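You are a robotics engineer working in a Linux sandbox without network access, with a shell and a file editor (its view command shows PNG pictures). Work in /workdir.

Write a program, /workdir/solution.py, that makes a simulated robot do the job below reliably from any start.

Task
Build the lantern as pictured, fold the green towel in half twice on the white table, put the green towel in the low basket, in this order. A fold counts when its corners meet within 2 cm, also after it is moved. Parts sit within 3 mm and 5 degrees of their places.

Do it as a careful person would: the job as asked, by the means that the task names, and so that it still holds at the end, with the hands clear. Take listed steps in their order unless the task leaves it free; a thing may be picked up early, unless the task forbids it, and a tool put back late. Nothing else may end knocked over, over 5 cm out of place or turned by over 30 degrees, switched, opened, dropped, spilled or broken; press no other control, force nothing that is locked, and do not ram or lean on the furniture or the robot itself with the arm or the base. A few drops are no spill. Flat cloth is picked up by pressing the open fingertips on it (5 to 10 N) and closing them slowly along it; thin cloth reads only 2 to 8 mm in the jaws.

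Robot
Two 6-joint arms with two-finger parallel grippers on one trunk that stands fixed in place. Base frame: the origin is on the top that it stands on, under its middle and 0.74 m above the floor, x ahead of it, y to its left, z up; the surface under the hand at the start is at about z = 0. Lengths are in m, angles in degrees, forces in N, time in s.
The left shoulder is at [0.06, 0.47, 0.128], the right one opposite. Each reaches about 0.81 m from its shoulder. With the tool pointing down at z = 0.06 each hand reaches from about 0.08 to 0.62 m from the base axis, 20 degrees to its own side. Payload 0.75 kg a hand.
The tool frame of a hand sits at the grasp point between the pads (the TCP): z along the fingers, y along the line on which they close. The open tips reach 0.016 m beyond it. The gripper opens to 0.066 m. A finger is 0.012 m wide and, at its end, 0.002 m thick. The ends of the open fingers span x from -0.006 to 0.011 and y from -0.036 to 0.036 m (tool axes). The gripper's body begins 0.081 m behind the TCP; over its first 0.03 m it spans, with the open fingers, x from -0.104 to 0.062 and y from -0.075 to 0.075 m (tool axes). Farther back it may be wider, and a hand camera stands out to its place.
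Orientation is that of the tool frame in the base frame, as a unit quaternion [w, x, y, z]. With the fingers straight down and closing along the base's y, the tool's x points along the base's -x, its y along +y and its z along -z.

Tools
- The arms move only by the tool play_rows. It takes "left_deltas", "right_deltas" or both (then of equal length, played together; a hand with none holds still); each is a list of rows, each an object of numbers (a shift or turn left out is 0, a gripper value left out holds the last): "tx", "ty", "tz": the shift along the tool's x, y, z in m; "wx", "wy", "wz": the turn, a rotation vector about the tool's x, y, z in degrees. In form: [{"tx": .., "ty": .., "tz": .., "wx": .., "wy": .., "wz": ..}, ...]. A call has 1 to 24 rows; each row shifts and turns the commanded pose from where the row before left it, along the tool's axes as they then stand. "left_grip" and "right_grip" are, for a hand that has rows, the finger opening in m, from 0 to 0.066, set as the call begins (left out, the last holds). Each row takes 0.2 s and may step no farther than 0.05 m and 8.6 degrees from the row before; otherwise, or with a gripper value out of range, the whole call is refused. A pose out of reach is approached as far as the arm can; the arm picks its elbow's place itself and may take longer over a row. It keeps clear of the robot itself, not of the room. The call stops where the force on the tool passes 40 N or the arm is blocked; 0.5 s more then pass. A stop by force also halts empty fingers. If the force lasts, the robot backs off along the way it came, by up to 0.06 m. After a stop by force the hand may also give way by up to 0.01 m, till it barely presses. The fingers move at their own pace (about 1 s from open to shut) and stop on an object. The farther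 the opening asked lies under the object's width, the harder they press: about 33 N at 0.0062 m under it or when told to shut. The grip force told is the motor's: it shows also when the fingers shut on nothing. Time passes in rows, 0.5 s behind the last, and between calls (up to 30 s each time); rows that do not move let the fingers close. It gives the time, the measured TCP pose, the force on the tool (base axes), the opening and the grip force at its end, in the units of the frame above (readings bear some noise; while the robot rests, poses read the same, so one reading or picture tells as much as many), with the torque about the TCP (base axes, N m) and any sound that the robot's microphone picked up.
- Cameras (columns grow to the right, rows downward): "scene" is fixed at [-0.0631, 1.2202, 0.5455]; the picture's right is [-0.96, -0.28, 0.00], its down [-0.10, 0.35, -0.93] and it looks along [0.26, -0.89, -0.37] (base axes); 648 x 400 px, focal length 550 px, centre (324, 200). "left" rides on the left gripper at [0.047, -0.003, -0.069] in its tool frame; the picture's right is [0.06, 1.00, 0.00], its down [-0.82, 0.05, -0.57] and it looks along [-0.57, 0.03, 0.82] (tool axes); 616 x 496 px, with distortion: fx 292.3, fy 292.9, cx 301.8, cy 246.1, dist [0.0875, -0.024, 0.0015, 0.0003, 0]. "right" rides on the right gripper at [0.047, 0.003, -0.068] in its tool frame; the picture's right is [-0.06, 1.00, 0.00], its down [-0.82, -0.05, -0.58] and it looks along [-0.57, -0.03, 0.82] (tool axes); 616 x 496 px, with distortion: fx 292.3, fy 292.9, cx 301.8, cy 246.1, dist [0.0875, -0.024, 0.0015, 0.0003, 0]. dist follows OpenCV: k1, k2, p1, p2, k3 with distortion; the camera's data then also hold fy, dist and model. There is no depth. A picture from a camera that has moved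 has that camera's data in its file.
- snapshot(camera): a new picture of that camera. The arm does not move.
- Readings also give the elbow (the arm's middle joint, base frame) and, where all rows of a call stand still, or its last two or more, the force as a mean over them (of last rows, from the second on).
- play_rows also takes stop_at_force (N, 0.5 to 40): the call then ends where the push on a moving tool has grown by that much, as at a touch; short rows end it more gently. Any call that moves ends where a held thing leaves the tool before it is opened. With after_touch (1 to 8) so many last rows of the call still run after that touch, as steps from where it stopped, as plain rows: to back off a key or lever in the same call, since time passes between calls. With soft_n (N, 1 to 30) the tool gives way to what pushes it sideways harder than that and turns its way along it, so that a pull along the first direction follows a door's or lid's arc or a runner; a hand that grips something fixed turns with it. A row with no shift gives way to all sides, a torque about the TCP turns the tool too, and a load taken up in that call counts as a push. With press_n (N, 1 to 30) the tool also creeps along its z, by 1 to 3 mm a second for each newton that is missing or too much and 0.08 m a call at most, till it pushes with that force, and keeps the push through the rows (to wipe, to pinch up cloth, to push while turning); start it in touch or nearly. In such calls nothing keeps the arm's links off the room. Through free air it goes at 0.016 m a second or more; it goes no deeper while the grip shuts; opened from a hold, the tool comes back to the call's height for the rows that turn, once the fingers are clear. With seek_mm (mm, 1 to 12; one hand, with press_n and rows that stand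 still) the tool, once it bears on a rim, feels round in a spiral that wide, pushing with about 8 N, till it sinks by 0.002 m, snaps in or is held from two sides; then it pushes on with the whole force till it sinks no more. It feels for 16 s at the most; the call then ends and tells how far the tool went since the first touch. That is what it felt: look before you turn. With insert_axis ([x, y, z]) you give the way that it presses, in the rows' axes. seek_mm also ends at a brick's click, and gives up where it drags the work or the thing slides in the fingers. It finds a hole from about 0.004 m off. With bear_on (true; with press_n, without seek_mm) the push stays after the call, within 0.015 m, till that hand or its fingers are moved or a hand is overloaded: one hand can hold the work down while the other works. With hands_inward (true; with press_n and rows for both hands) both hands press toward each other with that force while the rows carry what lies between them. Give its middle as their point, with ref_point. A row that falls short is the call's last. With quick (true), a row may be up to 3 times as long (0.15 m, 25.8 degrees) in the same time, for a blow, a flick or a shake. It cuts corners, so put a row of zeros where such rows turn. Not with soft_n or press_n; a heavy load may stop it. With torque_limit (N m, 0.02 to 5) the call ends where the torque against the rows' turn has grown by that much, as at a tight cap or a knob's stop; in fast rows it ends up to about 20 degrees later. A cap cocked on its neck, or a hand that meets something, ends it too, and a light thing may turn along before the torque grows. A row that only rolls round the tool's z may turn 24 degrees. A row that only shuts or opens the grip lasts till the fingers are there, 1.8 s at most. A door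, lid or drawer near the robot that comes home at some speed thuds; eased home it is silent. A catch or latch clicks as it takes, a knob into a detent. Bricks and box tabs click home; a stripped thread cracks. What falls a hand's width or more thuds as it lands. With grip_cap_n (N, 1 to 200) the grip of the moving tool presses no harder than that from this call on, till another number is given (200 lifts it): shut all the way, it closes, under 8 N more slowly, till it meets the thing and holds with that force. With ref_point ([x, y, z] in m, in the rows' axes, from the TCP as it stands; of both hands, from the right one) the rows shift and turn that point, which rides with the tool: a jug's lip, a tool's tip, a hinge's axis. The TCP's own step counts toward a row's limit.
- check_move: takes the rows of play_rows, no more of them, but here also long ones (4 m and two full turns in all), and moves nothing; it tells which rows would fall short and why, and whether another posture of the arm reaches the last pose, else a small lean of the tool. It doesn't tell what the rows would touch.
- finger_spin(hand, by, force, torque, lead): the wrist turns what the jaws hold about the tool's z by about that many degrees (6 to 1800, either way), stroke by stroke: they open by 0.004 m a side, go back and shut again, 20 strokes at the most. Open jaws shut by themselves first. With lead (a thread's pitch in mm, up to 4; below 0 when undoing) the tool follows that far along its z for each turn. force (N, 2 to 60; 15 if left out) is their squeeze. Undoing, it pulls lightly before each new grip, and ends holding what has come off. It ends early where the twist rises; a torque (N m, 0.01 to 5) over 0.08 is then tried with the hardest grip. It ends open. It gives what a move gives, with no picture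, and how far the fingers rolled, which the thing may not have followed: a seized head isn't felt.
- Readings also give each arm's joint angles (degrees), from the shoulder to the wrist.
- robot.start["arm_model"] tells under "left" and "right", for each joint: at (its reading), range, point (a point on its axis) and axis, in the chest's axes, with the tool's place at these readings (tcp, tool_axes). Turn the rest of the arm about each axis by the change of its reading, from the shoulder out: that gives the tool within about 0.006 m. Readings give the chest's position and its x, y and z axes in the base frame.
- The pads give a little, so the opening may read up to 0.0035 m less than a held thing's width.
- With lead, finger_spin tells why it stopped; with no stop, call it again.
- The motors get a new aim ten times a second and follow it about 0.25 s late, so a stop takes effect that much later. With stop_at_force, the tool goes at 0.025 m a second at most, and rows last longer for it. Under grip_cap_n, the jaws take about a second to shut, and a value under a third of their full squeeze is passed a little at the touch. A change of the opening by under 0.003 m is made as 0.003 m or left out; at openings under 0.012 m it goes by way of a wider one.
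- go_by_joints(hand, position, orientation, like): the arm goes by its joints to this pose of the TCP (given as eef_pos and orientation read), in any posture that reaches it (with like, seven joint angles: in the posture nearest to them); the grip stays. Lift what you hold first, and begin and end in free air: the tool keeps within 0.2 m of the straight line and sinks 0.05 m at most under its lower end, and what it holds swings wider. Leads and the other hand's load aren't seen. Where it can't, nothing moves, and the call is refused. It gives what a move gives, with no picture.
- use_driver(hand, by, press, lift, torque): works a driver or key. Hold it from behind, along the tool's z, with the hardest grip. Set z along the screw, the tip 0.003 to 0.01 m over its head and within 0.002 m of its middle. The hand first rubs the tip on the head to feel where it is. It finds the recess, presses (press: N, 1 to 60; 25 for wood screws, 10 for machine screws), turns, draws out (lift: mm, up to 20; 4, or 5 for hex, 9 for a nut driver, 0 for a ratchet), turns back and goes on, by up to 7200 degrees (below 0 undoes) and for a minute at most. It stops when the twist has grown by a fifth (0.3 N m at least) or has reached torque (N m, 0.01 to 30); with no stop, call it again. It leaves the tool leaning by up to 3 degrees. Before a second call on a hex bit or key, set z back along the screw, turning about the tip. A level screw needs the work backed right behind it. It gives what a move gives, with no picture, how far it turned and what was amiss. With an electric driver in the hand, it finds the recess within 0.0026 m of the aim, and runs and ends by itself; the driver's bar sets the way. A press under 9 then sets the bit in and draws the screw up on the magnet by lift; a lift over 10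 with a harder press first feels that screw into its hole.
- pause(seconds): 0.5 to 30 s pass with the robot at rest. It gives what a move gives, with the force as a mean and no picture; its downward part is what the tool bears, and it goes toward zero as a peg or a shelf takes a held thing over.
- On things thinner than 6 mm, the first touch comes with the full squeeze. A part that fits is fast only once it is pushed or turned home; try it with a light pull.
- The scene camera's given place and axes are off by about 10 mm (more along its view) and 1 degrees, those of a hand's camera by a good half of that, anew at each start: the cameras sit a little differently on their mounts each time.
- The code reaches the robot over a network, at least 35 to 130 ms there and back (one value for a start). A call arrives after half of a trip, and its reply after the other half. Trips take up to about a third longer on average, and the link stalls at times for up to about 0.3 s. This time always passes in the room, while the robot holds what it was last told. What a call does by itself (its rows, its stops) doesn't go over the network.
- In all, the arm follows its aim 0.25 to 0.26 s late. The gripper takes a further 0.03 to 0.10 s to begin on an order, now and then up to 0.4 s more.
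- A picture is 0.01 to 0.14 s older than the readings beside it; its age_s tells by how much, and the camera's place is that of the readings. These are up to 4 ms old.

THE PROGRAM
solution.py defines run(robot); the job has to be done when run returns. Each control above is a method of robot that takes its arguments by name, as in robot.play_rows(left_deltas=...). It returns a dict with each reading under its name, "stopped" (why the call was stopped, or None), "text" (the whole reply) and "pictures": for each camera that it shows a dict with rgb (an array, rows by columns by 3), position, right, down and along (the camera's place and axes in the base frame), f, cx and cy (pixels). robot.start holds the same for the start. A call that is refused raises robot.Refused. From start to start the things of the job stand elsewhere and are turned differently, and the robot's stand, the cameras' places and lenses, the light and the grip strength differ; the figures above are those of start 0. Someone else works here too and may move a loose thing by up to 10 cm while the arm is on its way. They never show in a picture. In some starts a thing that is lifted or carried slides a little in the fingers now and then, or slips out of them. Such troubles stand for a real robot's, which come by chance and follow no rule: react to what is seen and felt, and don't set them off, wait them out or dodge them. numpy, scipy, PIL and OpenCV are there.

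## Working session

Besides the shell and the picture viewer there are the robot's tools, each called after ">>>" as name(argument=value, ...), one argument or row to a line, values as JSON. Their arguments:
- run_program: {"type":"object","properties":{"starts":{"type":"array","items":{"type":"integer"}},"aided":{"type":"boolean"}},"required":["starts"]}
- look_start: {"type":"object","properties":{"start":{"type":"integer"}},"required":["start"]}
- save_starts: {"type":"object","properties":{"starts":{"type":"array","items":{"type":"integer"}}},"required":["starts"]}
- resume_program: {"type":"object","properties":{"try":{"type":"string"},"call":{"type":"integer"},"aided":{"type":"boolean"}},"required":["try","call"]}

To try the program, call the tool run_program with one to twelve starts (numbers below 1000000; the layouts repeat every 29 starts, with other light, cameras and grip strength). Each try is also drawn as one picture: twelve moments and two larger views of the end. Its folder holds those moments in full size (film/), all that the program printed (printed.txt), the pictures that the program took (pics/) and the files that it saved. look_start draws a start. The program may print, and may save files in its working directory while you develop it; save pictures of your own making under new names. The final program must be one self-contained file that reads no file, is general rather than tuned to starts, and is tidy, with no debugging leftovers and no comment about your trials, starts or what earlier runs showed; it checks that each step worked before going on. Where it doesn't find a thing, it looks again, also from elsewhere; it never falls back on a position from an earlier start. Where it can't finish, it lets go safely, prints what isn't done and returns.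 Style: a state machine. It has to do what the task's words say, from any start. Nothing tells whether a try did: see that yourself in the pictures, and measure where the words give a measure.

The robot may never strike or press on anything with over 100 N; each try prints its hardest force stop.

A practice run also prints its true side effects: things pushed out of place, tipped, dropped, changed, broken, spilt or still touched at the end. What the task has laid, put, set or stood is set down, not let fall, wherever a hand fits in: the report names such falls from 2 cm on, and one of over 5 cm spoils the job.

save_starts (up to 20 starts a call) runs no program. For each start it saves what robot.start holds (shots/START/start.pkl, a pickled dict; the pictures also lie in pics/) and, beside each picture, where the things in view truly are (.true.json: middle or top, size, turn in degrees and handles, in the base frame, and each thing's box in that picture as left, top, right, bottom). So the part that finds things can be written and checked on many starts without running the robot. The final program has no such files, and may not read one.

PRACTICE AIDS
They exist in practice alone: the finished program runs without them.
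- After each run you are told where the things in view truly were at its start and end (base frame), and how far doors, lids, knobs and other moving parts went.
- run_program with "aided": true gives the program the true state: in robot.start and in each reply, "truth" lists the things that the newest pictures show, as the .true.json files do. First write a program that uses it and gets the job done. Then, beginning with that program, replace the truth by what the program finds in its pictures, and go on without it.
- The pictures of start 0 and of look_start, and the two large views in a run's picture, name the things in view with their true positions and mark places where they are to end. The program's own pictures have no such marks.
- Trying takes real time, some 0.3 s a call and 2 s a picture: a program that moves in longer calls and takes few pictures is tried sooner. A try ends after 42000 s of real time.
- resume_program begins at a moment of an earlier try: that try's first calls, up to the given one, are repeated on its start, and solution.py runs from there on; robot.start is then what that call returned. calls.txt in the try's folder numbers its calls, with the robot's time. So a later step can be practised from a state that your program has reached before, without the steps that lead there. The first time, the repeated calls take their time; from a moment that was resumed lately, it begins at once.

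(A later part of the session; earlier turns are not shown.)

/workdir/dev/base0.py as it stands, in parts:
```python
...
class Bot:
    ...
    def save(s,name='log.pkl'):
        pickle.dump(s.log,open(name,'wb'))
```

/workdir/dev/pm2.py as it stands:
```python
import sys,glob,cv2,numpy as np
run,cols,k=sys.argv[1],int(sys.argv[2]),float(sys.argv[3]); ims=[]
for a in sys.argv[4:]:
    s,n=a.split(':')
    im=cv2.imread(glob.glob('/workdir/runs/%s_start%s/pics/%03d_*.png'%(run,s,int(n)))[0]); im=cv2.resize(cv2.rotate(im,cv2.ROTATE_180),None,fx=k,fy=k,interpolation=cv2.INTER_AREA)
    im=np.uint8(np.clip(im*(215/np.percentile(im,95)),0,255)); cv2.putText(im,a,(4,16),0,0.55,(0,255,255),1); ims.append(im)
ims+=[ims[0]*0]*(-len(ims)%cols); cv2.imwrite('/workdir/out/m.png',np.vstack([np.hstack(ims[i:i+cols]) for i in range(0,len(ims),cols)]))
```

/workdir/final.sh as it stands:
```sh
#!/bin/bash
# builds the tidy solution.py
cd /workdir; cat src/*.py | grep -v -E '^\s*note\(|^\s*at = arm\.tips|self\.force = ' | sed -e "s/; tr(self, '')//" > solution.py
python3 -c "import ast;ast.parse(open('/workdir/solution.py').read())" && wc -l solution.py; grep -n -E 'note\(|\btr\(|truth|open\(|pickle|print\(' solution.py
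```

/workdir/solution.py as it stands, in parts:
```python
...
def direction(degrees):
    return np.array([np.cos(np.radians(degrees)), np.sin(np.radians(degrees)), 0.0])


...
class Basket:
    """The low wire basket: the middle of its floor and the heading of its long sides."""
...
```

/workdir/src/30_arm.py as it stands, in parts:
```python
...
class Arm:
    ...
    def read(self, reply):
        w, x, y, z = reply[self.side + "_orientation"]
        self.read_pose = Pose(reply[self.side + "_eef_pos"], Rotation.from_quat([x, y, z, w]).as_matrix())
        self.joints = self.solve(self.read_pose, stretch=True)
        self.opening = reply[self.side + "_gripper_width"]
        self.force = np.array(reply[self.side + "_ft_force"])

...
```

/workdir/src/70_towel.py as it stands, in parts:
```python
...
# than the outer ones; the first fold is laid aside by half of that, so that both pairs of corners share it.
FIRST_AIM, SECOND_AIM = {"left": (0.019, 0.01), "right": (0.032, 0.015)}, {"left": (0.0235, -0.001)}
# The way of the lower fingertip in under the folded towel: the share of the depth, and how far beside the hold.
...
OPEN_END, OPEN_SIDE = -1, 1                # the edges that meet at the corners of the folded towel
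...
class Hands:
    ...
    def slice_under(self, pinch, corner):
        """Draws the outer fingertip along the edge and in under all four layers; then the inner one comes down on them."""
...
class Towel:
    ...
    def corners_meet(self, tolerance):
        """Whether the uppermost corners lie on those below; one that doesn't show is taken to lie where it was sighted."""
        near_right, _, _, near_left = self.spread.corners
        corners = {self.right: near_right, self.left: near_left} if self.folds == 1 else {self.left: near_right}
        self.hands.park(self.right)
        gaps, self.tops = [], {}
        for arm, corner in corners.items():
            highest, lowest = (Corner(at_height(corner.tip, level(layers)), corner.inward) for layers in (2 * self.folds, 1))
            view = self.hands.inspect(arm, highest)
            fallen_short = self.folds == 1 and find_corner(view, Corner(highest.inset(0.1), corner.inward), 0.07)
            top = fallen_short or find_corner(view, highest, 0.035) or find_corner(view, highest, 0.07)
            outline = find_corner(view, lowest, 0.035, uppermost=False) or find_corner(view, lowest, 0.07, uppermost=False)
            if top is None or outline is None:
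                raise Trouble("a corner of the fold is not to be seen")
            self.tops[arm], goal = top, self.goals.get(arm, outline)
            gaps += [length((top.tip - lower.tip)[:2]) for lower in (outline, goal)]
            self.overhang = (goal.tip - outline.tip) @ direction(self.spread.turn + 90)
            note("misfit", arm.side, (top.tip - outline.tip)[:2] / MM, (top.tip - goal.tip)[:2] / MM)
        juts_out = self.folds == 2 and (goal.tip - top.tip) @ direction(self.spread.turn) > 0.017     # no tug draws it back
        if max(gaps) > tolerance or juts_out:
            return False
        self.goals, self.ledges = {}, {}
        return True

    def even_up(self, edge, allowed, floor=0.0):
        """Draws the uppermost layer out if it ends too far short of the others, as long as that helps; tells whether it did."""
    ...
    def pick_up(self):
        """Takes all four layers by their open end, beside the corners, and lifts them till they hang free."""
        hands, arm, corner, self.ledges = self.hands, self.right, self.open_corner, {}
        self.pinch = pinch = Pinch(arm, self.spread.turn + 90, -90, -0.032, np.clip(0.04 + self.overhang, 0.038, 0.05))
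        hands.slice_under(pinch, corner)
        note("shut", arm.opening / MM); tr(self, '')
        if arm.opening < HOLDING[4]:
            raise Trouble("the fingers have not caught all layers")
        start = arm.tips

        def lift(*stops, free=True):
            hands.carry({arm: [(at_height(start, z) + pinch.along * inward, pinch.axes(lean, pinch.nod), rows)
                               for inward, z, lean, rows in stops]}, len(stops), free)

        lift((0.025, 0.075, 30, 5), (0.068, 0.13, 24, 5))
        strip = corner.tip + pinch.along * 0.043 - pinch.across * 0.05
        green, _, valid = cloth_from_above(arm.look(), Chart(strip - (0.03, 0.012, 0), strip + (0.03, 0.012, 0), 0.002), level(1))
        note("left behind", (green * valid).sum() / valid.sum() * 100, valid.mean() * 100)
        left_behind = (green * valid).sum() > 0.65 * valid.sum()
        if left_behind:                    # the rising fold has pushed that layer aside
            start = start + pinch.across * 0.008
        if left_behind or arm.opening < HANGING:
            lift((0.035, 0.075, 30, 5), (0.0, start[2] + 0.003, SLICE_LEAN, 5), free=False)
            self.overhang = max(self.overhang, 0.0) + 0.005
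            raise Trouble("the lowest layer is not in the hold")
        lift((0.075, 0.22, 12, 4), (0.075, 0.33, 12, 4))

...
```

View /workdir/out/m.png

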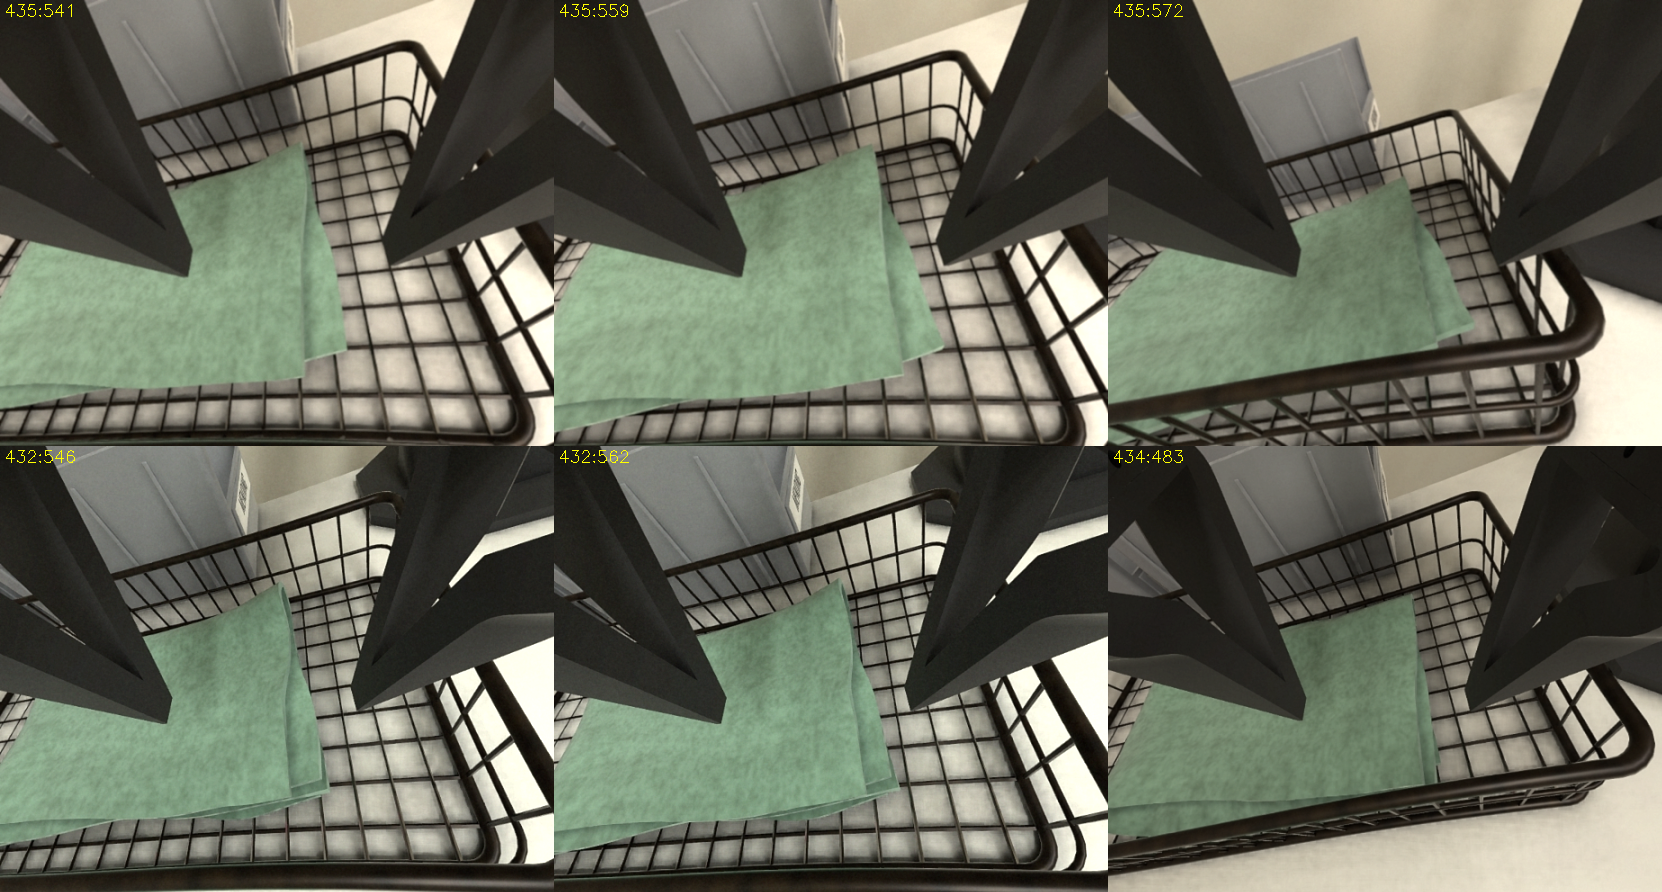

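```bash
cd /workdir && echo $(ls runs/233_start438/pics | grep png | tail -62 | sed 's/.png//'| tr '\n' ' '); ls runs/233_start434/film; cat dev/hooks.py; cat dev/note.py
```

```text
432_left 447_left 454_left 456_left 458_left 462_right 463_right 481_right 482_right 484_right 485_right 487_right 506_right 508_right 510_right 513_left 515_left 518_right 520_right 521_right 523_right 524_right 526_right 544_right 546_right 548_right 551_left 553_left 557_right 559_right 560_right 562_right 563_right 565_right 584_right 586_right 588_right 591_left 593_left 596_right 598_right 599_right 601_right 602_right 604_right 623_right 625_right 627_right 630_left 632_left 635_right 637_right 638_right 640_right 641_right 643_right 659_right 662_right 668_right 670_right 672_right 673_right
00_0s.png
01_24s.png
02_74s.png
03_100s.png
04_133s.png
05_187s.png
06_234s.png
07_324s.png
08_401s.png
09_499s.png
10_688s.png
11_741s.png

import io
class Counted:
    def __init__(s,r,n): s.r=r; s.n=n; s.start=r.start; s.Refused=r.Refused
    def __getattr__(s,k):
        f=getattr(s.r,k)
        def g(**kw):
            s.n+=1; out=f(**kw)
            if out.get('stopped'): note('STOPPED',s.n,out['stopped'])
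            return out
        return g
class Pick(pickle.Pickler):
    def persistent_id(s,o):
        if isinstance(o,Counted): return ('robot',)
        if isinstance(o,Shape): return ('shape',o.name)
        if isinstance(o,View): return ('none',)
        if isinstance(o,type) and globals().get(o.__name__) is o: return ('class',o.__name__)
class Unpick(pickle.Unpickler):
    def persistent_load(s,p):
        return {'robot':lambda:s.robot,'shape':lambda:globals()[p[1].upper()],'none':lambda:None,'class':lambda:globals()[p[1]]}[p[0]]()
LAST=[]; BAIL=2; MEND=False; RESUME=None; UNTIL=None; PATCH=lambda job:None
def tr(job,tag):
    if not job.rig.robot.start.get('truth'): return
    r=job.rig.robot.r.snapshot(camera='scene'); job.rig.robot.n+=1
    t=[x for x in r.get('truth') or [] if x['name']=='green towel']
    if not t: return
    t=t[0]; c=np.array(t['own_corners']); LAST[:]=[c]; f=lambda c:' '.join('%d,%d,%d'%tuple(np.round(p*1e3)) for p in c)
    note('TRUTH',f(c),'| rel',' '.join('%d,%d'%tuple(np.round((p-c[2])[:2]*1e3)) for p in c[[0,1,3]]),'| out',f(np.array(t['corners'])),'top %d open %.2f'%(t['top_z']*1e3,t['lies_open']))
def tints(job,run):
    import glob
    fs=sorted(glob.glob('/workdir/runs/%s*/v0*.pkl'%run))[:30]; ds=[pickle.load(open(f,'rb')) for f in fs]
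    for a in (job.rig.left,job.rig.right):
        vs=[View(d['pic'],a) for d in [d for d in ds if d['side']==a.side][:10]]; a.tint=np.median([v.white/v.white[1] for v in vs],axis=0)
def run(robot):
    if RESUME:
        import glob
        u=Unpick(open(glob.glob('/workdir/runs/%s*/ck%03d.pkl'%RESUME)[0],'rb')); u.robot=robot=Counted(robot,RESUME[1]); job=u.load()
    else:
        robot=Counted(robot,0); job=Job(robot)
    job.attempts=getattr(job,'attempts',0); job.good_folds=getattr(job,'good_folds',job.towel.folds if job.towel else 0); job.in_basket=False; PATCH(job); t0=time.time()
    while job.state and job.state!=UNTIL:
        Pick(open('ck%03d.pkl'%robot.n,'wb')).dump(job); note('==',job.state,'call',robot.n,'real',int(time.time()-t0))
        st=job.state; job.step()
        if job.towel and (job.setbacks>=BAIL or job.state=='open_fold' and not MEND) or job.setbacks>=BAIL+3: break
        if st in ('open_flap','slide_towel','fold_once','fold_twice','pick_up_towel','lay_in_basket','let_go','open_fold','even_first_fold','even_end','even_side','even_in_basket') : tr(job,st)
    Pick(open('ck%03d.pkl'%robot.n,'wb')).dump(job); note('== end',job.state,'call',robot.n,'real',int(time.time()-t0))
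def resume_from(table):
    global RESUME
    RESUME=table[START]
R76={130:('076_start130',351),131:('076_start131',298),132:('076_start132',313),133:('076_start133',326),134:('076_start134',380),136:('076_start136',431),137:('076_start137',323)}
Lantern.tilt=np.eye(3); Lantern.part_lost=False; Lantern.stood_at=None

Lantern.blocked=[]

import time, pickle, os
np.set_printoptions(precision=1,suppress=True,linewidth=200)
START=int(os.getcwd().split('start')[-1]) if 'start' in os.getcwd() else -1
LOG=[]
def note(*a):
    print(*['[%.2f %.2f]'%(x.match,x.extent) if isinstance(x,Sighting) else '%.1f'%x if isinstance(x,float) else x for x in a],file=open('notes.txt','a'))
_look=Arm.look
def look(self):
    r=self.rig.robot.snapshot(camera=self.side); p=r['pictures'][self.side]
    LOG.append(dict(side=self.side,pic=p,joints=self.joints,opening=self.opening,errors=self.errors.copy(),mount=(self.mount.p,self.mount.R),truth=r.get('truth')))
    pickle.dump(LOG[-1],open('v%03d.pkl'%(len(LOG)-1),'wb')); note('#',len(LOG)-1)
    return View(p,self)
Arm.look=look
```

```bash
cd /workdir && python3 dev/pm2.py 233 4 0.7 438:463 438:482 438:485 438:487 438:521 438:524 438:560 438:563 438:599 438:602 438:638 438:659; python3 - <<'E'
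import cv2
im=cv2.imread('/workdir/runs/233_start434/film.png'); print(im.shape); h=im.shape[0]; cv2.imwrite('/workdir/out/f.png',im[int(h*0.55):])
E
```

```text
(1000, 1280, 3)
```

View /workdir/out/m.png

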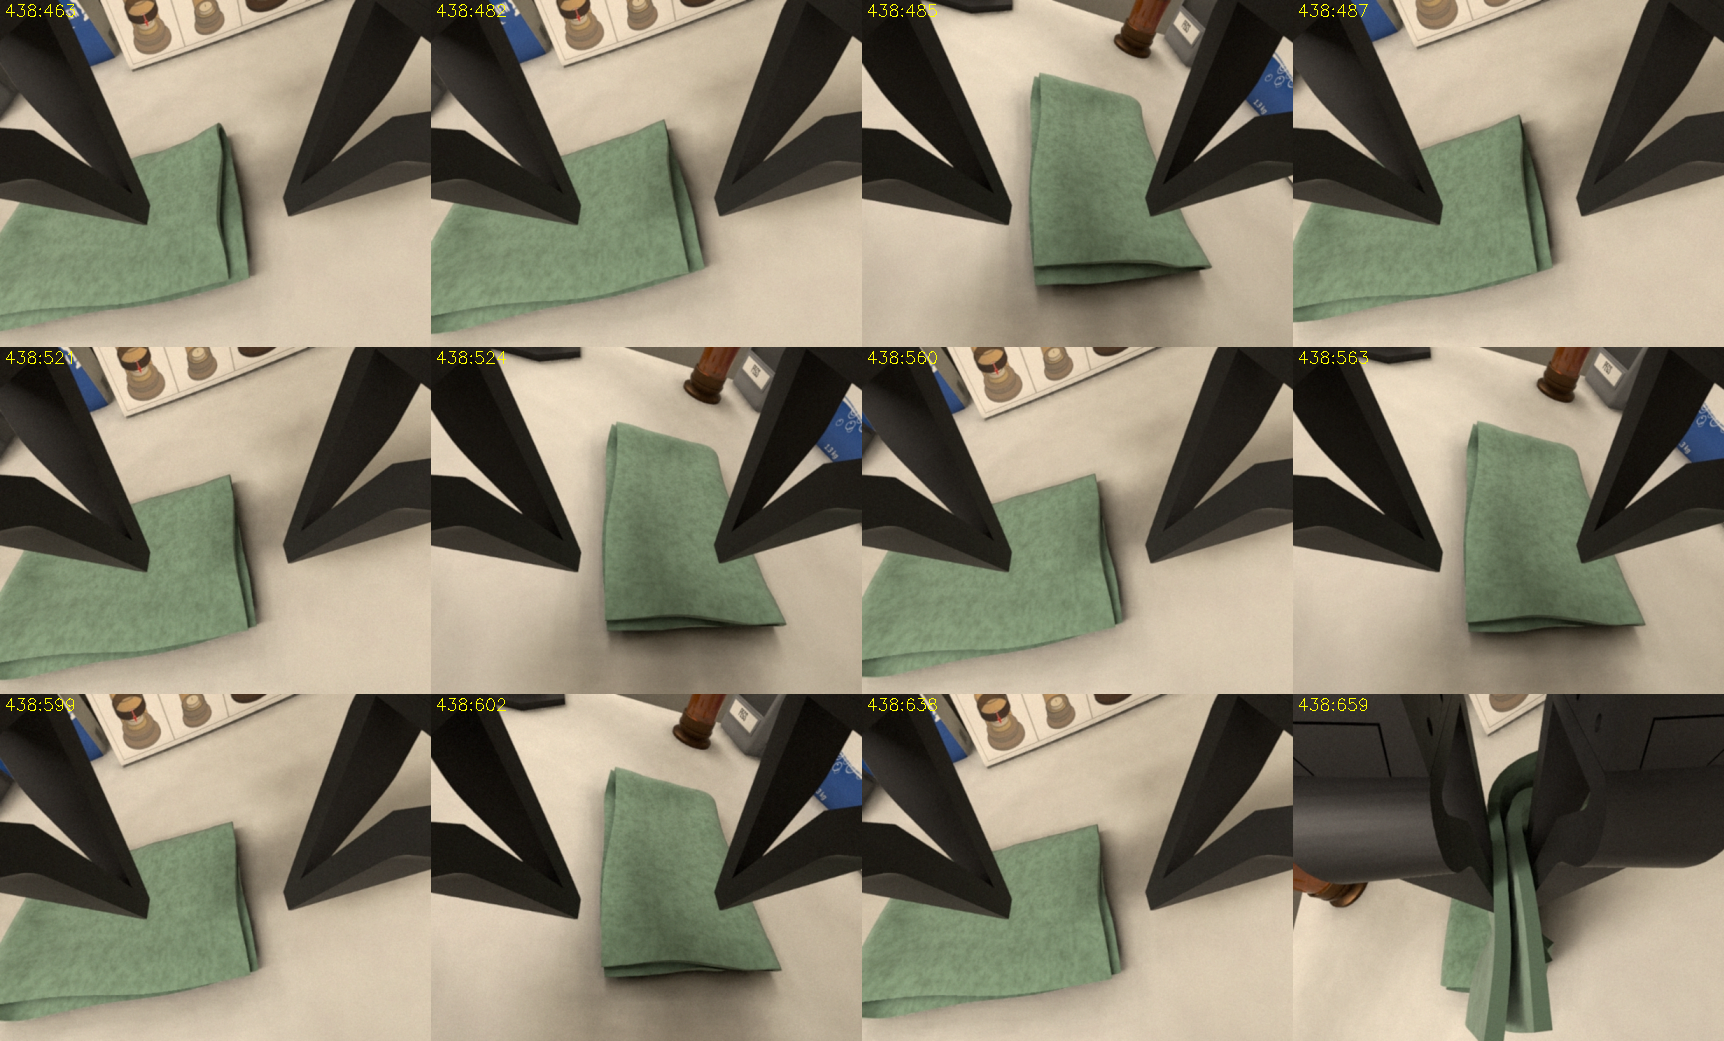

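View /workdir/out/f.png

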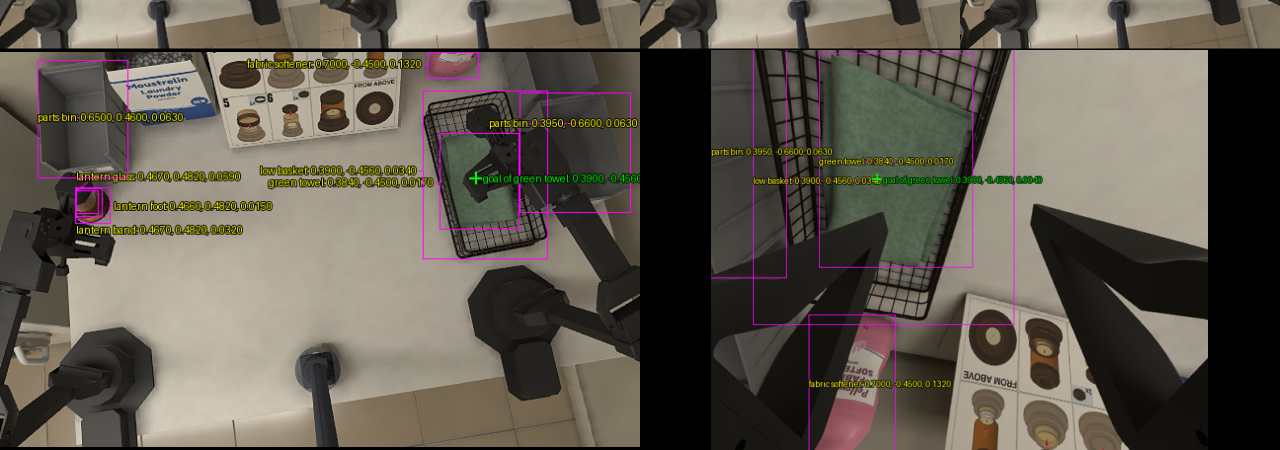

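```bash
cd /workdir && python3 - <<'E'
import cv2,glob,numpy as np
a=cv2.imread('/workdir/runs/233_start434/film/10_688s.png'); b=cv2.rotate(cv2.imread('/workdir/runs/233_start434/pics/446_right.png'),cv2.ROTATE_180)
fs=sorted(glob.glob('/workdir/runs/233_start434/pics/*left.png')); print([f[-12:-9] for f in fs])
a=cv2.resize(a,None,fx=496/a.shape[0],fy=496/a.shape[0]); cv2.imwrite('/workdir/out/f.png',np.hstack([a,b]))
E
python3 - <<'E'
import glob,numpy as np
def tr(l): return np.array([[int(x) for x in c.split(',')] for c in l.split('|')[0].split()[1:5]])
rows=[]
for f in sorted(glob.glob('/workdir/runs/*/notes.txt')):
    name=f.split('/')[-2]
    if int(name[:3])<140: continue
    L=open(f).read().split('\n'); st=''
    for i,l in enumerate(L):
        if l.startswith('=='): st=l.split()[1]
        if l.startswith('shut') and st=='pick_up_towel':
            T=[];c=[]
            for m in L[i:]:
                if m.startswith('=='): break
                if m.startswith('TRUTH'): T.append(tr(m))
                if m.startswith('carried'): c.append(m.split()[-1])
                if m.startswith('TROUBLE'): c.append(m[8:30])
                if m.startswith('left behind'): c.append('lb'+m.split()[2])
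            if T: rows.append((float(l.split()[1]),name[:3],name[9:],T[0][:,2],T[-1][:,2],*c))
for r in sorted(rows,key=lambda r:r[0])[:32]: print(*r)
print(len(rows))
E
```

```text
['000', '003', '006', '008', '010', '013', '015', '018', '020', '024', '026', '051', '054', '061', '065', '071', '075', '077', '083', '086', '088', '095', '099', '101', '106', '110', '112', '119', '121', '124', '128', '132', '134', '141', '143', '145', '157', '159', '171', '174', '176', '186', '189', '191', '196', '199', '201', '209', '211', '220', '222', '224', '230', '241', '283', '313', '334', '340', '342', '357', '369', '378', '384', '389', '396', '413', '419', '421', '423']
0.0 155 298 [ 3  6  3 11] [ 3  6  3 11] the fingers have not c
0.0 155 298 [ 3  6  3 11] [ 3  6  3 11] the fingers have not c
7.4 227 406 [ 3  9 19 25] [ 3  8 20 26] 7.0 lb97.002174 7.0 the lowest layer is no
7.8 227 411 [ 3 10 24 30] [ 3 11 28 31] 7.0 lb85.59749 7.3 the lowest layer is no
7.8 227 411 [ 3  9 20 24] [ 3  9 20 24] the fingers have not c
7.9 227 405 [ 3 18 23 28] [ 3 21 28 36] 7.2 lb99.98552 7.2 the lowest layer is no
7.9 227 410 [ 3  9 23 31] [ 3 13 27 36] 6.9 lb97.301094 7.2 the lowest layer is no
8.1 227 413 [ 3 12 26 31] [ 3 12 24 33] 7.6 lb100.0 7.6 the lowest layer is no
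8.2 227 404 [ 3 16 29 35] [ 3 21 35 42] 7.0 lb99.48345 7.2 the lowest layer is no
8.4 227 413 [ 3  9 21 25] [ 3  9 21 25] the fingers have not c
8.5 209 388 [ 3 14 18 23] [ 3 16 18 23] 7.6 lb0.0 7.6 the lowest layer is no
8.6 201 371 [ 3 16 22 21] [12 23 28 30] 7.6 lb0.0 7.3 the lowest layer is no
8.6 227 405 [ 3  9 16 21] [321 330 338 343] 8.3 lb0.0 8.3
8.6 227 406 [ 3  7 18 22] [298 309 318 322] 8.4 lb0.0 8.0
8.6 227 407 [ 3 10 22 30] [ 3 11 26 34] 7.0 lb89.72301 7.3 the lowest layer is no
8.6 227 411 [ 7 12 25 27] [319 335 345 345] 8.4 lb0.0 8.4
8.6 230 1034 [ 9 20 31 31] [315 341 348 348] 8.4 lb0.0 8.4
8.7 227 413 [ 3  8 22 26] [320 328 335 338] 8.1 lb0.0 8.4
8.8 197 362 [ 7 34 40 48] [319 343 348 354] 8.6 lb0.0 8.5
8.9 197 371 [15 31 35 41] [332 348 350 356] 8.3 lb0.0 8.3
9.0 176 338 [12 27 44 42] [323 340 354 350] 8.6 lb0.0 8.6
9.0 176 339 [13 29 45 48] [324 344 359 362] 8.6 lb0.0 8.6
9.0 176 345 [ 9 36 40 52] [323 351 354 366] 8.6 lb0.0 8.6
9.0 230 345 [13 39 49 53] [331 353 362 366] 8.6 lb0.0 8.6
9.0 230 425 [13 21 30 37] [315 334 340 347] 8.5 lb0.0 8.5
9.1 175 299 [10 23 31 31] [306 337 338 337] 8.5 lb0.0 8.5
9.1 175 332 [10 23 33 46] [318 337 341 357] 8.4 lb0.0 8.4
9.2 176 346 [17 31 43 52] [329 345 352 360] 8.6 lb0.0 8.6
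9.2 201 371 [13 30 36 39] [325 348 351 352] 8.9 lb0.0 8.9
9.2 209 381 [ 8 18 32 38] [317 333 344 349] 8.5 lb0.0 8.5
9.2 209 388 [10 30 37 50] [325 347 354 367] 8.6 lb0.0 8.6
9.3 175 290 [18 34 44 49] [332 347 355 359] 8.7 lb0.0 8.4
80
```

View /workdir/out/f.png

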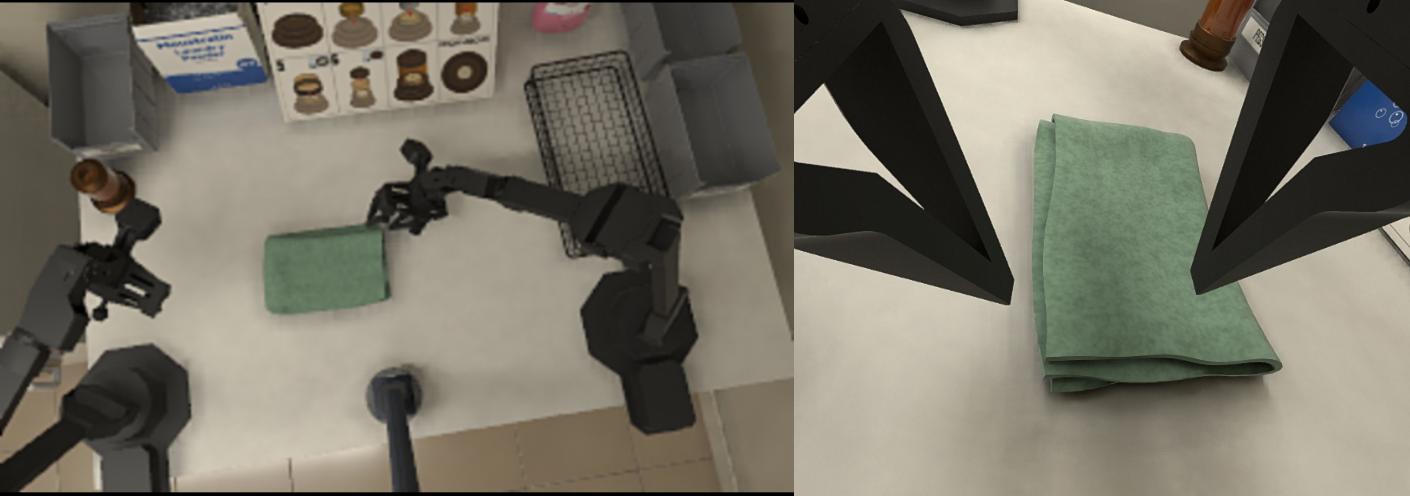

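```bash
cd /workdir && cat > dev/t_stat2.py <<'E'
import glob,sys,re,numpy as np
np.set_printoptions(precision=1,suppress=True,linewidth=200)
def tr(l): return np.array([[int(x) for x in c.split(',')] for c in l.split('|')[0].split()[1:5]])
num=lambda l:[float(x) for x in re.findall(r'-?\d+\.?\d*',l)]
R=[]
for f in sorted(glob.glob('/workdir/runs/*/notes.txt')):
    name=f.split('/')[-2]
    if int(name[:3])<int(sys.argv[1]): continue
    L=open(f).read().split('\n'); st=''; d=None
    for l in L:
        if l.startswith('=='):
            st=l.split()[1]
            if st=='fold_twice': d={'T':[]}
            if st=='open_fold' and d: print('   REFOLD',name)
        if d is None: continue
        if st=='fold_twice':
            if l.startswith('TRUTH'): d['T'].append(tr(l))
            if l.startswith('shut'): d['w']=num(l)[0]
            if l.startswith('pinch'): d['p']=num(l)
            if l.startswith('goal'): d['g']=num(l)
            if l.startswith('corner'): d['c']=num(l)
            if l.startswith('carried'): d['e']=num(l)
        if st=='check_fold' and l.startswith('misfit') and len(d['T'])==2 and 'g' in d:
            a,b=d['T']; m=num(l)
            R.append([*(b[3]-b[0])[:2],*(b[3]-b[1])[:2],*(b[3]-b[2])[:2],*m,d['w'],d['p'][4],d['c'][0]-min(b[0,0],b[1,0]),d['e'][0],*(a[3]-a[2])[:2]])
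            print(name[:3],name[9:].ljust(4),'3-0 %3d %3d | 3-1 %3d %3d | 3-2 %3d %3d | top-out %3d %3d top-goal %3d %3d | w %.1f side %.0f goalerr %.0f carr %.0f | shut3-2 %d %d'%tuple(R[-1])); d['T']=[]
R=np.array(R); np.save('/workdir/out/s2.npy',R)
e=R[:,8]-np.maximum(R[:,0],R[:,2]); print(e.mean(),e.std())
E
python3 dev/t_stat2.py 175
```

```text
175 290  3-0  -2   2 | 3-1  -3  13 | 3-2  -4  13 | top-out  -4  13 top-goal  -6  21 | w 7.5 side 51 goalerr -2 carr 0 | shut3-2 12 7
175 295  3-0  -3   5 | 3-1  -5  17 | 3-2  -1   4 | top-out  -3  21 top-goal  -4  24 | w 7.1 side 51 goalerr 1 carr 1 | shut3-2 12 16
175 299  3-0  -3  17 | 3-1  -4  28 | 3-2  -6  15 | top-out  -3  29 top-goal  -6  31 | w 6.9 side 51 goalerr 13 carr 1 | shut3-2 10 11
175 311  3-0  -4   8 | 3-1  -2  22 | 3-2   1   9 | top-out  -7  26 top-goal  -4  32 | w 7.8 side 52 goalerr 6 carr 1 | shut3-2 20 17
175 323  3-0   3   4 | 3-1   9  11 | 3-2   5  14 | top-out  10  13 top-goal  10  14 | w 6.9 side 51 goalerr 2 carr 2 | shut3-2 13 -6
175 326  3-0   7  -1 | 3-1   9  11 | 3-2  10   6 | top-out  13  11 top-goal  11  16 | w 7.2 side 51 goalerr 4 carr 2 | shut3-2 17 -3
175 327  3-0   2   1 | 3-1  -3  15 | 3-2   0   5 | top-out   1  19 top-goal  -1  23 | w 5.8 side 50 goalerr 2 carr 2 | shut3-2 6 20
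175 329  3-0   3   1 | 3-1   5  11 | 3-2   0   7 | top-out   4  12 top-goal   5  16 | w 12.6 side 51 goalerr 4 carr 2 | shut3-2 17 6
175 331  3-0   6  -1 | 3-1   8  12 | 3-2   6   9 | top-out  11  13 top-goal  10  18 | w 6.6 side 51 goalerr 17 carr 2 | shut3-2 8 11
175 332  3-0   2  -6 | 3-1   4   7 | 3-2   3   5 | top-out   3   8 top-goal   0  18 | w 6.8 side 51 goalerr 1 carr 0 | shut3-2 15 5
175 340  3-0   0  -2 | 3-1   2   8 | 3-2   1  12 | top-out   1  11 top-goal   1  18 | w 8.0 side 50 goalerr 5 carr 2 | shut3-2 19 -4
175 352  3-0  11  17 | 3-1  12  28 | 3-2  -6  24 | top-out  -4  -2 top-goal  -4   1 | w 5.3 side 51 goalerr 2 carr 1 | shut3-2 5 19
176 334  3-0   3   0 | 3-1   6  10 | 3-2   6  16 | top-out   7  16 top-goal   7  15 | w 11.6 side 51 goalerr 5 carr 2 | shut3-2 13 -7
176 335  3-0  -5   7 | 3-1  -6  19 | 3-2  -4  14 | top-out  -6  18 top-goal  -6  25 | w 7.0 side 51 goalerr 4 carr 1 | shut3-2 8 12
176 337  3-0  -7   2 | 3-1  -5  12 | 3-2  -5  11 | top-out  -3  12 top-goal  -2  20 | w 7.4 side 50 goalerr 2 carr 2 | shut3-2 -1 13
176 338  3-0   4  -5 | 3-1   1   4 | 3-2  -5  13 | top-out  -1  11 top-goal  -1  10 | w 9.4 side 50 goalerr 7 carr 0 | shut3-2 13 9
176 339  3-0  21  -7 | 3-1  14   7 | 3-2   8   8 | top-out  23   9 top-goal  20  15 | w 4.8 side 51 goalerr 14 carr 2 | shut3-2 9 11
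176 341  3-0   2   4 | 3-1   1  15 | 3-2   1   2 | top-out  -4  22 top-goal  -5  28 | w 7.3 side 51 goalerr 5 carr 2 | shut3-2 14 8
176 342  3-0  -2  -3 | 3-1  -2   8 | 3-2  -1   5 | top-out  -7  -1 top-goal  -6   7 | w 7.0 side 51 goalerr 0 carr 4 | shut3-2 6 12
176 343  3-0  25   2 | 3-1  20  15 | 3-2  12  17 | top-out  22  18 top-goal  22  23 | w 6.3 side 51 goalerr 2 carr 2 | shut3-2 4 -10
176 344  3-0  -1   1 | 3-1  -1  12 | 3-2  -4  12 | top-out  -4  12 top-goal  -4  18 | w 7.4 side 51 goalerr 3 carr 5 | shut3-2 -3 22
176 345  3-0  20   1 | 3-1  12  17 | 3-2  10   5 | top-out  22  20 top-goal  14  18 | w 6.4 side 51 goalerr 16 carr 2 | shut3-2 11 6
176 346  3-0   6  -8 | 3-1   3   3 | 3-2   4   3 | top-out  -2  -5 top-goal  -3   2 | w 6.6 side 51 goalerr 2 carr 2 | shut3-2 27 5
177 336  3-0  -2  25 | 3-1  -5 -22 | 3-2 -15   1 | top-out   0  28 top-goal  -4  22 | w 7.0 side 51 goalerr -3 carr 2 | shut3-2 -1 27
197 362  3-0  -1   1 | 3-1  -2  12 | 3-2  -2   6 | top-out  -4   3 top-goal  -3  10 | w 6.5 side 51 goalerr -4 carr 3 | shut3-2 5 10
197 366  3-0   3  -5 | 3-1  -1   6 | 3-2   0   2 | top-out  -3   2 top-goal  -4   7 | w 6.6 side 52 goalerr 1 carr 1 | shut3-2 24 6
197 371  3-0 -10   7 | 3-1 -13  18 | 3-2  -4   9 | top-out  -8  18 top-goal  -9  24 | w 7.6 side 50 goalerr 2 carr -1 | shut3-2 12 10
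209 372  3-0   0  -2 | 3-1  -1   9 | 3-2  -3  11 | top-out  -1   8 top-goal  -2   7 | w 6.5 side 52 goalerr -1 carr 1 | shut3-2 19 3
209 373  3-0   6  11 | 3-1   4  22 | 3-2   2  23 | top-out   7  22 top-goal   2  26 | w 5.7 side 50 goalerr 5 carr 2 | shut3-2 1 15
209 374  3-0  -4   2 | 3-1  -2  11 | 3-2  -4  21 | top-out  -3  21 top-goal   0  20 | w 6.8 side 51 goalerr 7 carr 3 | shut3-2 0 2
209 381  3-0   3  -9 | 3-1   3  -1 | 3-2  -4   6 | top-out   1  -5 top-goal   0  -4 | w 6.5 side 51 goalerr 4 carr 2 | shut3-2 18 6
209 384  3-0  -5   1 | 3-1   0   8 | 3-2  -2  14 | top-out  -4  11 top-goal  -3  12 | w 11.2 side 51 goalerr -1 carr 2 | shut3-2 9 4
209 387  3-0  -2   5 | 3-1  -4  16 | 3-2  -9  16 | top-out  -5  15 top-goal  -7  22 | w 7.2 side 51 goalerr 5 carr 3 | shut3-2 15 10
209 388  3-0 -13   1 | 3-1 -14  11 | 3-2   1   5 | top-out  -2   8 top-goal -11  18 | w 5.0 side 51 goalerr 1 carr 3 | shut3-2 -4 -2
209 389  3-0   3  -2 | 3-1   6   8 | 3-2   1  17 | top-out   7  17 top-goal   4  11 | w 7.7 side 50 goalerr 17 carr 2 | shut3-2 8 -9
209 390  3-0   6  -5 | 3-1   1   4 | 3-2  -1   7 | top-out  -1   6 top-goal  -5  17 | w 6.7 side 51 goalerr 3 carr 0 | shut3-2 2 16
209 391  3-0  -3   0 | 3-1 -10  14 | 3-2  -1   2 | top-out  -5  12 top-goal  -5  17 | w 7.0 side 50 goalerr -3 carr 2 | shut3-2 6 12
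227 404  3-0  -6  -1 | 3-1  -2   6 | 3-2  -3  15 | top-out  -4  16 top-goal   0  18 | w 10.6 side 51 goalerr -4 carr 2 | shut3-2 9 2
227 405  3-0   3  -3 | 3-1  -3   9 | 3-2  -1  12 | top-out   1   9 top-goal  -3  13 | w 7.2 side 51 goalerr -2 carr 1 | shut3-2 15 -6
227 406  3-0  -1  -7 | 3-1   1   1 | 3-2  -1   2 | top-out  -5  -5 top-goal  -3   5 | w 7.6 side 50 goalerr -7 carr 2 | shut3-2 19 4
227 407  3-0   6   8 | 3-1   5  17 | 3-2   3  22 | top-out   8  21 top-goal   9  27 | w 6.5 side 51 goalerr 1 carr 3 | shut3-2 1 15
227 410  3-0  -5   0 | 3-1   1   7 | 3-2  -2  17 | top-out  -1  15 top-goal   1  15 | w 10.4 side 52 goalerr 2 carr 3 | shut3-2 10 3
227 411  3-0  -8  -4 | 3-1  -9   4 | 3-2  -6  13 | top-out  -7  11 top-goal  -4   6 | w 10.3 side 52 goalerr -2 carr 1 | shut3-2 10 7
227 413  3-0  -1  -7 | 3-1  -2   2 | 3-2  -4   6 | top-out  -3  -4 top-goal  -4   0 | w 12.6 side 51 goalerr -0 carr 1 | shut3-2 11 5
230 1025 3-0   0  -1 | 3-1 -16  11 | 3-2   0   4 | top-out   2  10 top-goal  -1  19 | w 6.2 side 51 goalerr 4 carr 2 | shut3-2 -4 1
230 1034 3-0  -2   2 | 3-1  -9  15 | 3-2  -4  14 | top-out  -2  13 top-goal  -2  20 | w 7.4 side 51 goalerr 3 carr 2 | shut3-2 15 8
230 329  3-0  -3   1 | 3-1 -15  14 | 3-2  -7  15 | top-out  -4  14 top-goal  -5  22 | w 7.2 side 51 goalerr 3 carr 1 | shut3-2 7 12
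230 345  3-0   6 -10 | 3-1   9   2 | 3-2   1   6 | top-out   7   4 top-goal   6   9 | w 7.3 side 52 goalerr 12 carr 1 | shut3-2 7 -1
230 423  3-0  -1  -6 | 3-1   0   4 | 3-2  -2   5 | top-out  -4  -3 top-goal  -5   2 | w 7.6 side 52 goalerr -2 carr 3 | shut3-2 13 7
230 425  3-0   4   7 | 3-1   1  17 | 3-2  -1  10 | top-out  -1  16 top-goal  -1  21 | w 6.2 side 51 goalerr 6 carr 4 | shut3-2 14 7
231 1025 3-0   2   2 | 3-1  -6  13 | 3-2   0   6 | top-out  -1   2 top-goal  -2   7 | w 7.1 side 51 goalerr 3 carr 4 | shut3-2 4 -1
232 329  3-0  13   2 | 3-1  10  13 | 3-2  -2  18 | top-out  -3  -5 top-goal  -3   0 | w 6.8 side 51 goalerr 3 carr 3 | shut3-2 -2 5
-2.8615384615384616 4.13903341773609
```

```bash
cd /workdir && diff final_214.py final_220.py | cut -c1-170 | tail -70; python3 dev/tb.py 209 231 232 | cut -c1-330
```

```text
865c865
<     ends = [(x, y, z) for x, z in ((-104, -81), (-70, -81), (45, -52), (66, -62)) for y in (-25, 0, 25)]
---
>     ends = [(x, y, z) for x, z in ((-104, -140), (-104, -81), (-70, -81), (45, -52), (66, -62)) for y in (-25, 0, 25)]
891c891
<         self.blocked = []                  # poses that the hand did not get down to
---
>         self.blocked = []                  # poses that the hand set out for and did not get down to
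985c985,988
<                     room = min(clearance(points, posts), 0.02) + min(self.ground.chart.lookup(self.ground.room, points).min(), 0.01)
---
>                     aside = self.ground.chart.lookup(self.ground.room, points)
>                     room = min(clearance(points, posts), 0.02) + min(aside.min(), 0.01)
>                     if is_lying(part):     # the hand leans far, and what is low of it needs a wide berth
>                         room += min((aside + 0.2 * points[:, 2]).min(), 0.05)
1104a1108
>         self.blocked.append(self.gripping(shape, part, yaw, self.lean))
1131d1134
<                 self.blocked.append(grip)
1133a1137
>         self.blocked.pop()
1544d1547
< LEDGE = {OPEN_END: 0.0135, OPEN_SIDE: 0.0075}              # how far its uppermost layer may end short of the others there
2011,2012c2014,2015
<     def misfit(self):
<         """How far the uppermost corners lie from those below; one that doesn't show is taken to lie where it was sighted."""
---
>     def corners_meet(self, tolerance):
>         """Whether the uppermost corners lie on those below; one that doesn't show is taken to lie where it was sighted."""
2026a2030,2031
>         if max(gaps) > tolerance:
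>             return False
2028c2033
<         return max(gaps)
---
>         return True
2030,2031c2035,2036
<     def even_up(self, edge, floor):
<         """Draws the uppermost layer farther out if it ends short of the others, as long as that helps; tells whether it did."""
---
>     def even_up(self, edge, allowed, floor=0.0):
>         """Draws the uppermost layer out if it ends too far short of the others, as long as that helps; tells whether it did."""
2040c2045
<         if ledge < LEDGE[edge] or in_vain > (1 if ledge > 0.018 else 0):
---
>         if ledge < allowed or in_vain > (1 if ledge > 0.018 else 0):
2125c2130,2131
<             self.setbacks += 5 if self.state in ("survey", "check_fold") else 1     # more looks seldom show more
---
>             grave = isinstance(trouble, Jam) or self.state in ("survey", "check_fold")      # more of the same seldom helps
>             self.setbacks += 5 if grave else 1
2228c2234
<         if self.towel.misfit() > self.TOLERANCE[self.towel.folds]:
---
>         if not self.towel.corners_meet(self.TOLERANCE[self.towel.folds]):
2239c2245
<         return "even_end" if self.towel.even_up(OPEN_END, 0.0) else "even_side"
---
>         return "even_end" if self.towel.even_up(OPEN_END, 0.0135) else "even_side"
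2242c2248
<         if self.towel.even_up(OPEN_SIDE, 0.0):
---
>         if self.towel.even_up(OPEN_SIDE, 0.0075):
2259c2265
<         return "even_in_basket" if self.towel.even_up(OPEN_END, Basket.FLOOR) else "finish"
---
>         return "even_in_basket" if self.towel.even_up(OPEN_END, 0.0175, Basket.FLOOR) else "finish"
372 fit_ !the tealight does not go in |fit_ !stopped in row 6 (left hand): the held thi |chec !the band does not sit in its place |pick !the band has been moved |pick !a finger has come down on the band |F2 p11,13,2 l1,3,0 M13 | L13 | S0 |pick w10.6 |
      BASKET p6,4,-9 l0,3,-4 M15 |tug L17 F8 r25 p7,5,-2 l0,3,-4 M9 | L9
373 pick !the fingers have missed the band |F2 p11,12,-11 l2,4,6 M23 |tug L26 F8 p11,13,-7 l4,6,6 M20 |tug L19 F7 p10,13,-4 l5,7,6 M17 |tug L14 F5 p11,14,2 l6,8,7 M16 | L11 | S3 |pick w10.3 |
      BASKET p7,11,1 l-2,2,5 M11 | L11
374 F2 p9,19,-2 l-2,0,-4 M21 |sl p9,19,-2 l-3,-1,-4 M21 |tug L24 F7 p11,22,2 l-2,2,-4 M22 |tug L21 F7 p12,22,5 l-3,2,-5 M22 |tug L17 F9 p12,22,8 l-2,4,-4 M22 |tug L14 F9 p11,21,22 l-2,5,-2 M22 |tug L19 F5 p11,22,27 l-2,3,-3 M27 | L27 | S0 |sl p11,21,26 l-1,3,-2 M26 | L18 | S0 |pick w10.1 |
      BASKET p6,7,1 l-6,-9,-13 M13 | L6
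381 plac !stopped in row 6 (left hand): the held thi |plac !the foot has been moved |pick !the glass has been moved |pick !a finger has come down on the glass |F2 p8,15,9 l0,7,3 M16 | L7 | S2 |pick w9.2 |
      BASKET p7,8,1 l-4,0,-7 M9 | L10
384 F2 p7,13,-1 l-5,-3,-5 M14 |tug L14 F7 p10,15,2 l-4,-2,-5 M15 | L13 | S0 |pick w10.4 |
      BASKET p4,5,-9 l-5,-6,-11 M14 |tug L17 F11 r22 p3,6,-1 l-4,-5,-9 M9 | L8
385 pick !stopped in row 3 (left hand): the held thi |chec !a corner of the fold is not to be seen |chec !a corner of the fold is not to be seen |chec !a corner of the fold is not to be seen
386 pick !the tealight has been moved |pick !a finger has come down on the tealight |pick !a finger has come down on the tealight |pick !a finger has come down on the tealight |pick !a finger has come down on the tealight |pick !a finger has come down on the tealight |pick !a finger has come down on the tealight |pick !a finger 
387 plac !stopped in row 4 (left hand): the held thi |chec !the tealight does not sit in its place |pick !the fingers have missed the band |fit_ !stopped in row 3 (left hand): the held thi |chec !the band does not sit in its place |pick !the fingers have missed the band |pick !the fingers have missed the band |pick !the fingers 
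      BASKET p8,13,-2 l2,9,-3 M19 |tug L17 F6 r19 p8,13,2 l1,10,-3 M17 | L13
388 pick !the fingers have missed the band |pick !the fingers have missed the band |pick !the fingers have missed the band |F2 p10,4,-1 l1,-14,-13 M17 | L9 | S0 |pick w8.5 !the lowest layer is not in the hold |let_go p10,5,0 l-4,-23,-21 M23 | L10 | S0 |pick w9.2 |
      BASKET p13,3,-4 l5,-15,-19 M29 | L10
389 pick !the glass has been moved |F2 p10,19,2 l-3,2,3 M19 |tug L22 F8 p11,26,11 l-4,2,1 M26 |tug L17 F5 p11,24,12 l-4,2,1 M24 | L17 | S5 |pick w12.1 |
      BASKET p6,5,-7 l-3,-2,-3 M13 |tug L18 F11 r16 p6,8,-2 l-3,-3,-3 M10 |tug L14 F10 r8 p7,10,1 l-3,-3,-2 M10 | L8
390 pick !the cup has been moved |fit_ !the tealight does not go in |F2 p9,12,5 l5,7,6 M13 | L11 |SIDE L9 F5 p10,12,5 l6,5,-3 M13 | S0 |pick w10.6 |
      BASKET p9,6,1 l5,4,-5 M12 | L9
391 plac !the foot has been moved |F2 p14,2,0 l7,-2,-3 M17 |tug L16 F6 p14,3,2 l10,-5,-4 M18 |tug L14 F6 p13,3,3 l12,-5,-5 M19 | L13 | S0 |pick w9.6 |
      BASKET p8,2,0 l10,0,-1 M13 | L10
025 F2 p11,4,-2 l8,2,2 M14 | L13 | S4 |pick w10.1 |
      BASKET p9,1,-13 l8,0,-3 M24 |tug L25 F11 r26 p9,2,-2 l9,1,-4 M17 | L11
329 F2 p11,16,-2 l3,15,13 M21 |tug L18 F8 p11,17,6 l2,14,13 M22 | L7 |SIDE L15 F7 p12,17,3 l2,10,9 M19 | S5 |pick w10.4 |
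      BASKET p6,3,-16 l-1,7,2 M22 |tug L23 F10 r33 p7,4,-9 l-1,7,2 M16 |tug L19 F5 r27 p7,4,-5 l0,8,5 M13 | L11
```

```bash
cd /workdir && cp -r src bak_src_26 && cp solution.py final_233.py && python3 - <<'E'
import re
p='/workdir/src/70_towel.py'; s=open(p).read()
def sub(a,b):
    global s
    assert s.count(a)==1,a
    s=s.replace(a,b)
sub('{"left": (0.019, 0.01), "right": (0.032, 0.015)}, {"left": (0.0235, -0.001)}','{"left": (0.0215, 0.011), "right": (0.032, 0.016)}, {"left": (0.0235, 0.0005)}')
sub('direction(self.spread.turn) > 0.017 ','direction(self.spread.turn) > 0.012 ')
sub('''        hands.slice_under(pinch, corner)
''','''        hands.slice_under(pinch, corner)
        self.overhang = max(self.overhang, 0.0) + 0.005            # any further attempt reaches deeper
''')
sub('''            self.overhang = max(self.overhang, 0.0) + 0.005
            raise''','''            raise''')
open(p,'w').write(s)
p='/workdir/src/90_job.py'; s=open(p).read()
sub('even_up(OPEN_END, 0.0175, Basket.FLOOR)','even_up(OPEN_END, 0.0145, Basket.FLOOR)')
sub('''if self.towel.even_up(OPEN_SIDE, 0.0075):''','''if self.towel.even_up(OPEN_SIDE, 0.0085):''')
open(p,'w').write(s)
E
./final.sh; python3 dev/unused.py; grep -n "overhang" solution.py
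```

```text
2330 solution.py
2167:            print(f"{self.state}: {trouble}")
2273:            print("check_fold: the corners do not meet")
2318:        print("Not done: " + "; ".join(undone) if undone else "Done.")
unused def run
undefined {'Rotation', 'least_squares', 'cv2', 'np'}
long []
blank runs []
1885:        self.overhang = 0.0                # how far other layers stand out beyond the lowest
2061:            self.overhang = (goal.tip - outline.tip) @ direction(self.spread.turn + 90)
2088:        self.pinch = pinch = Pinch(arm, self.spread.turn + 90, -90, -0.032, np.clip(0.04 + self.overhang, 0.038, 0.05))
2090:        self.overhang = max(self.overhang, 0.0) + 0.005            # any further attempt reaches deeper
```

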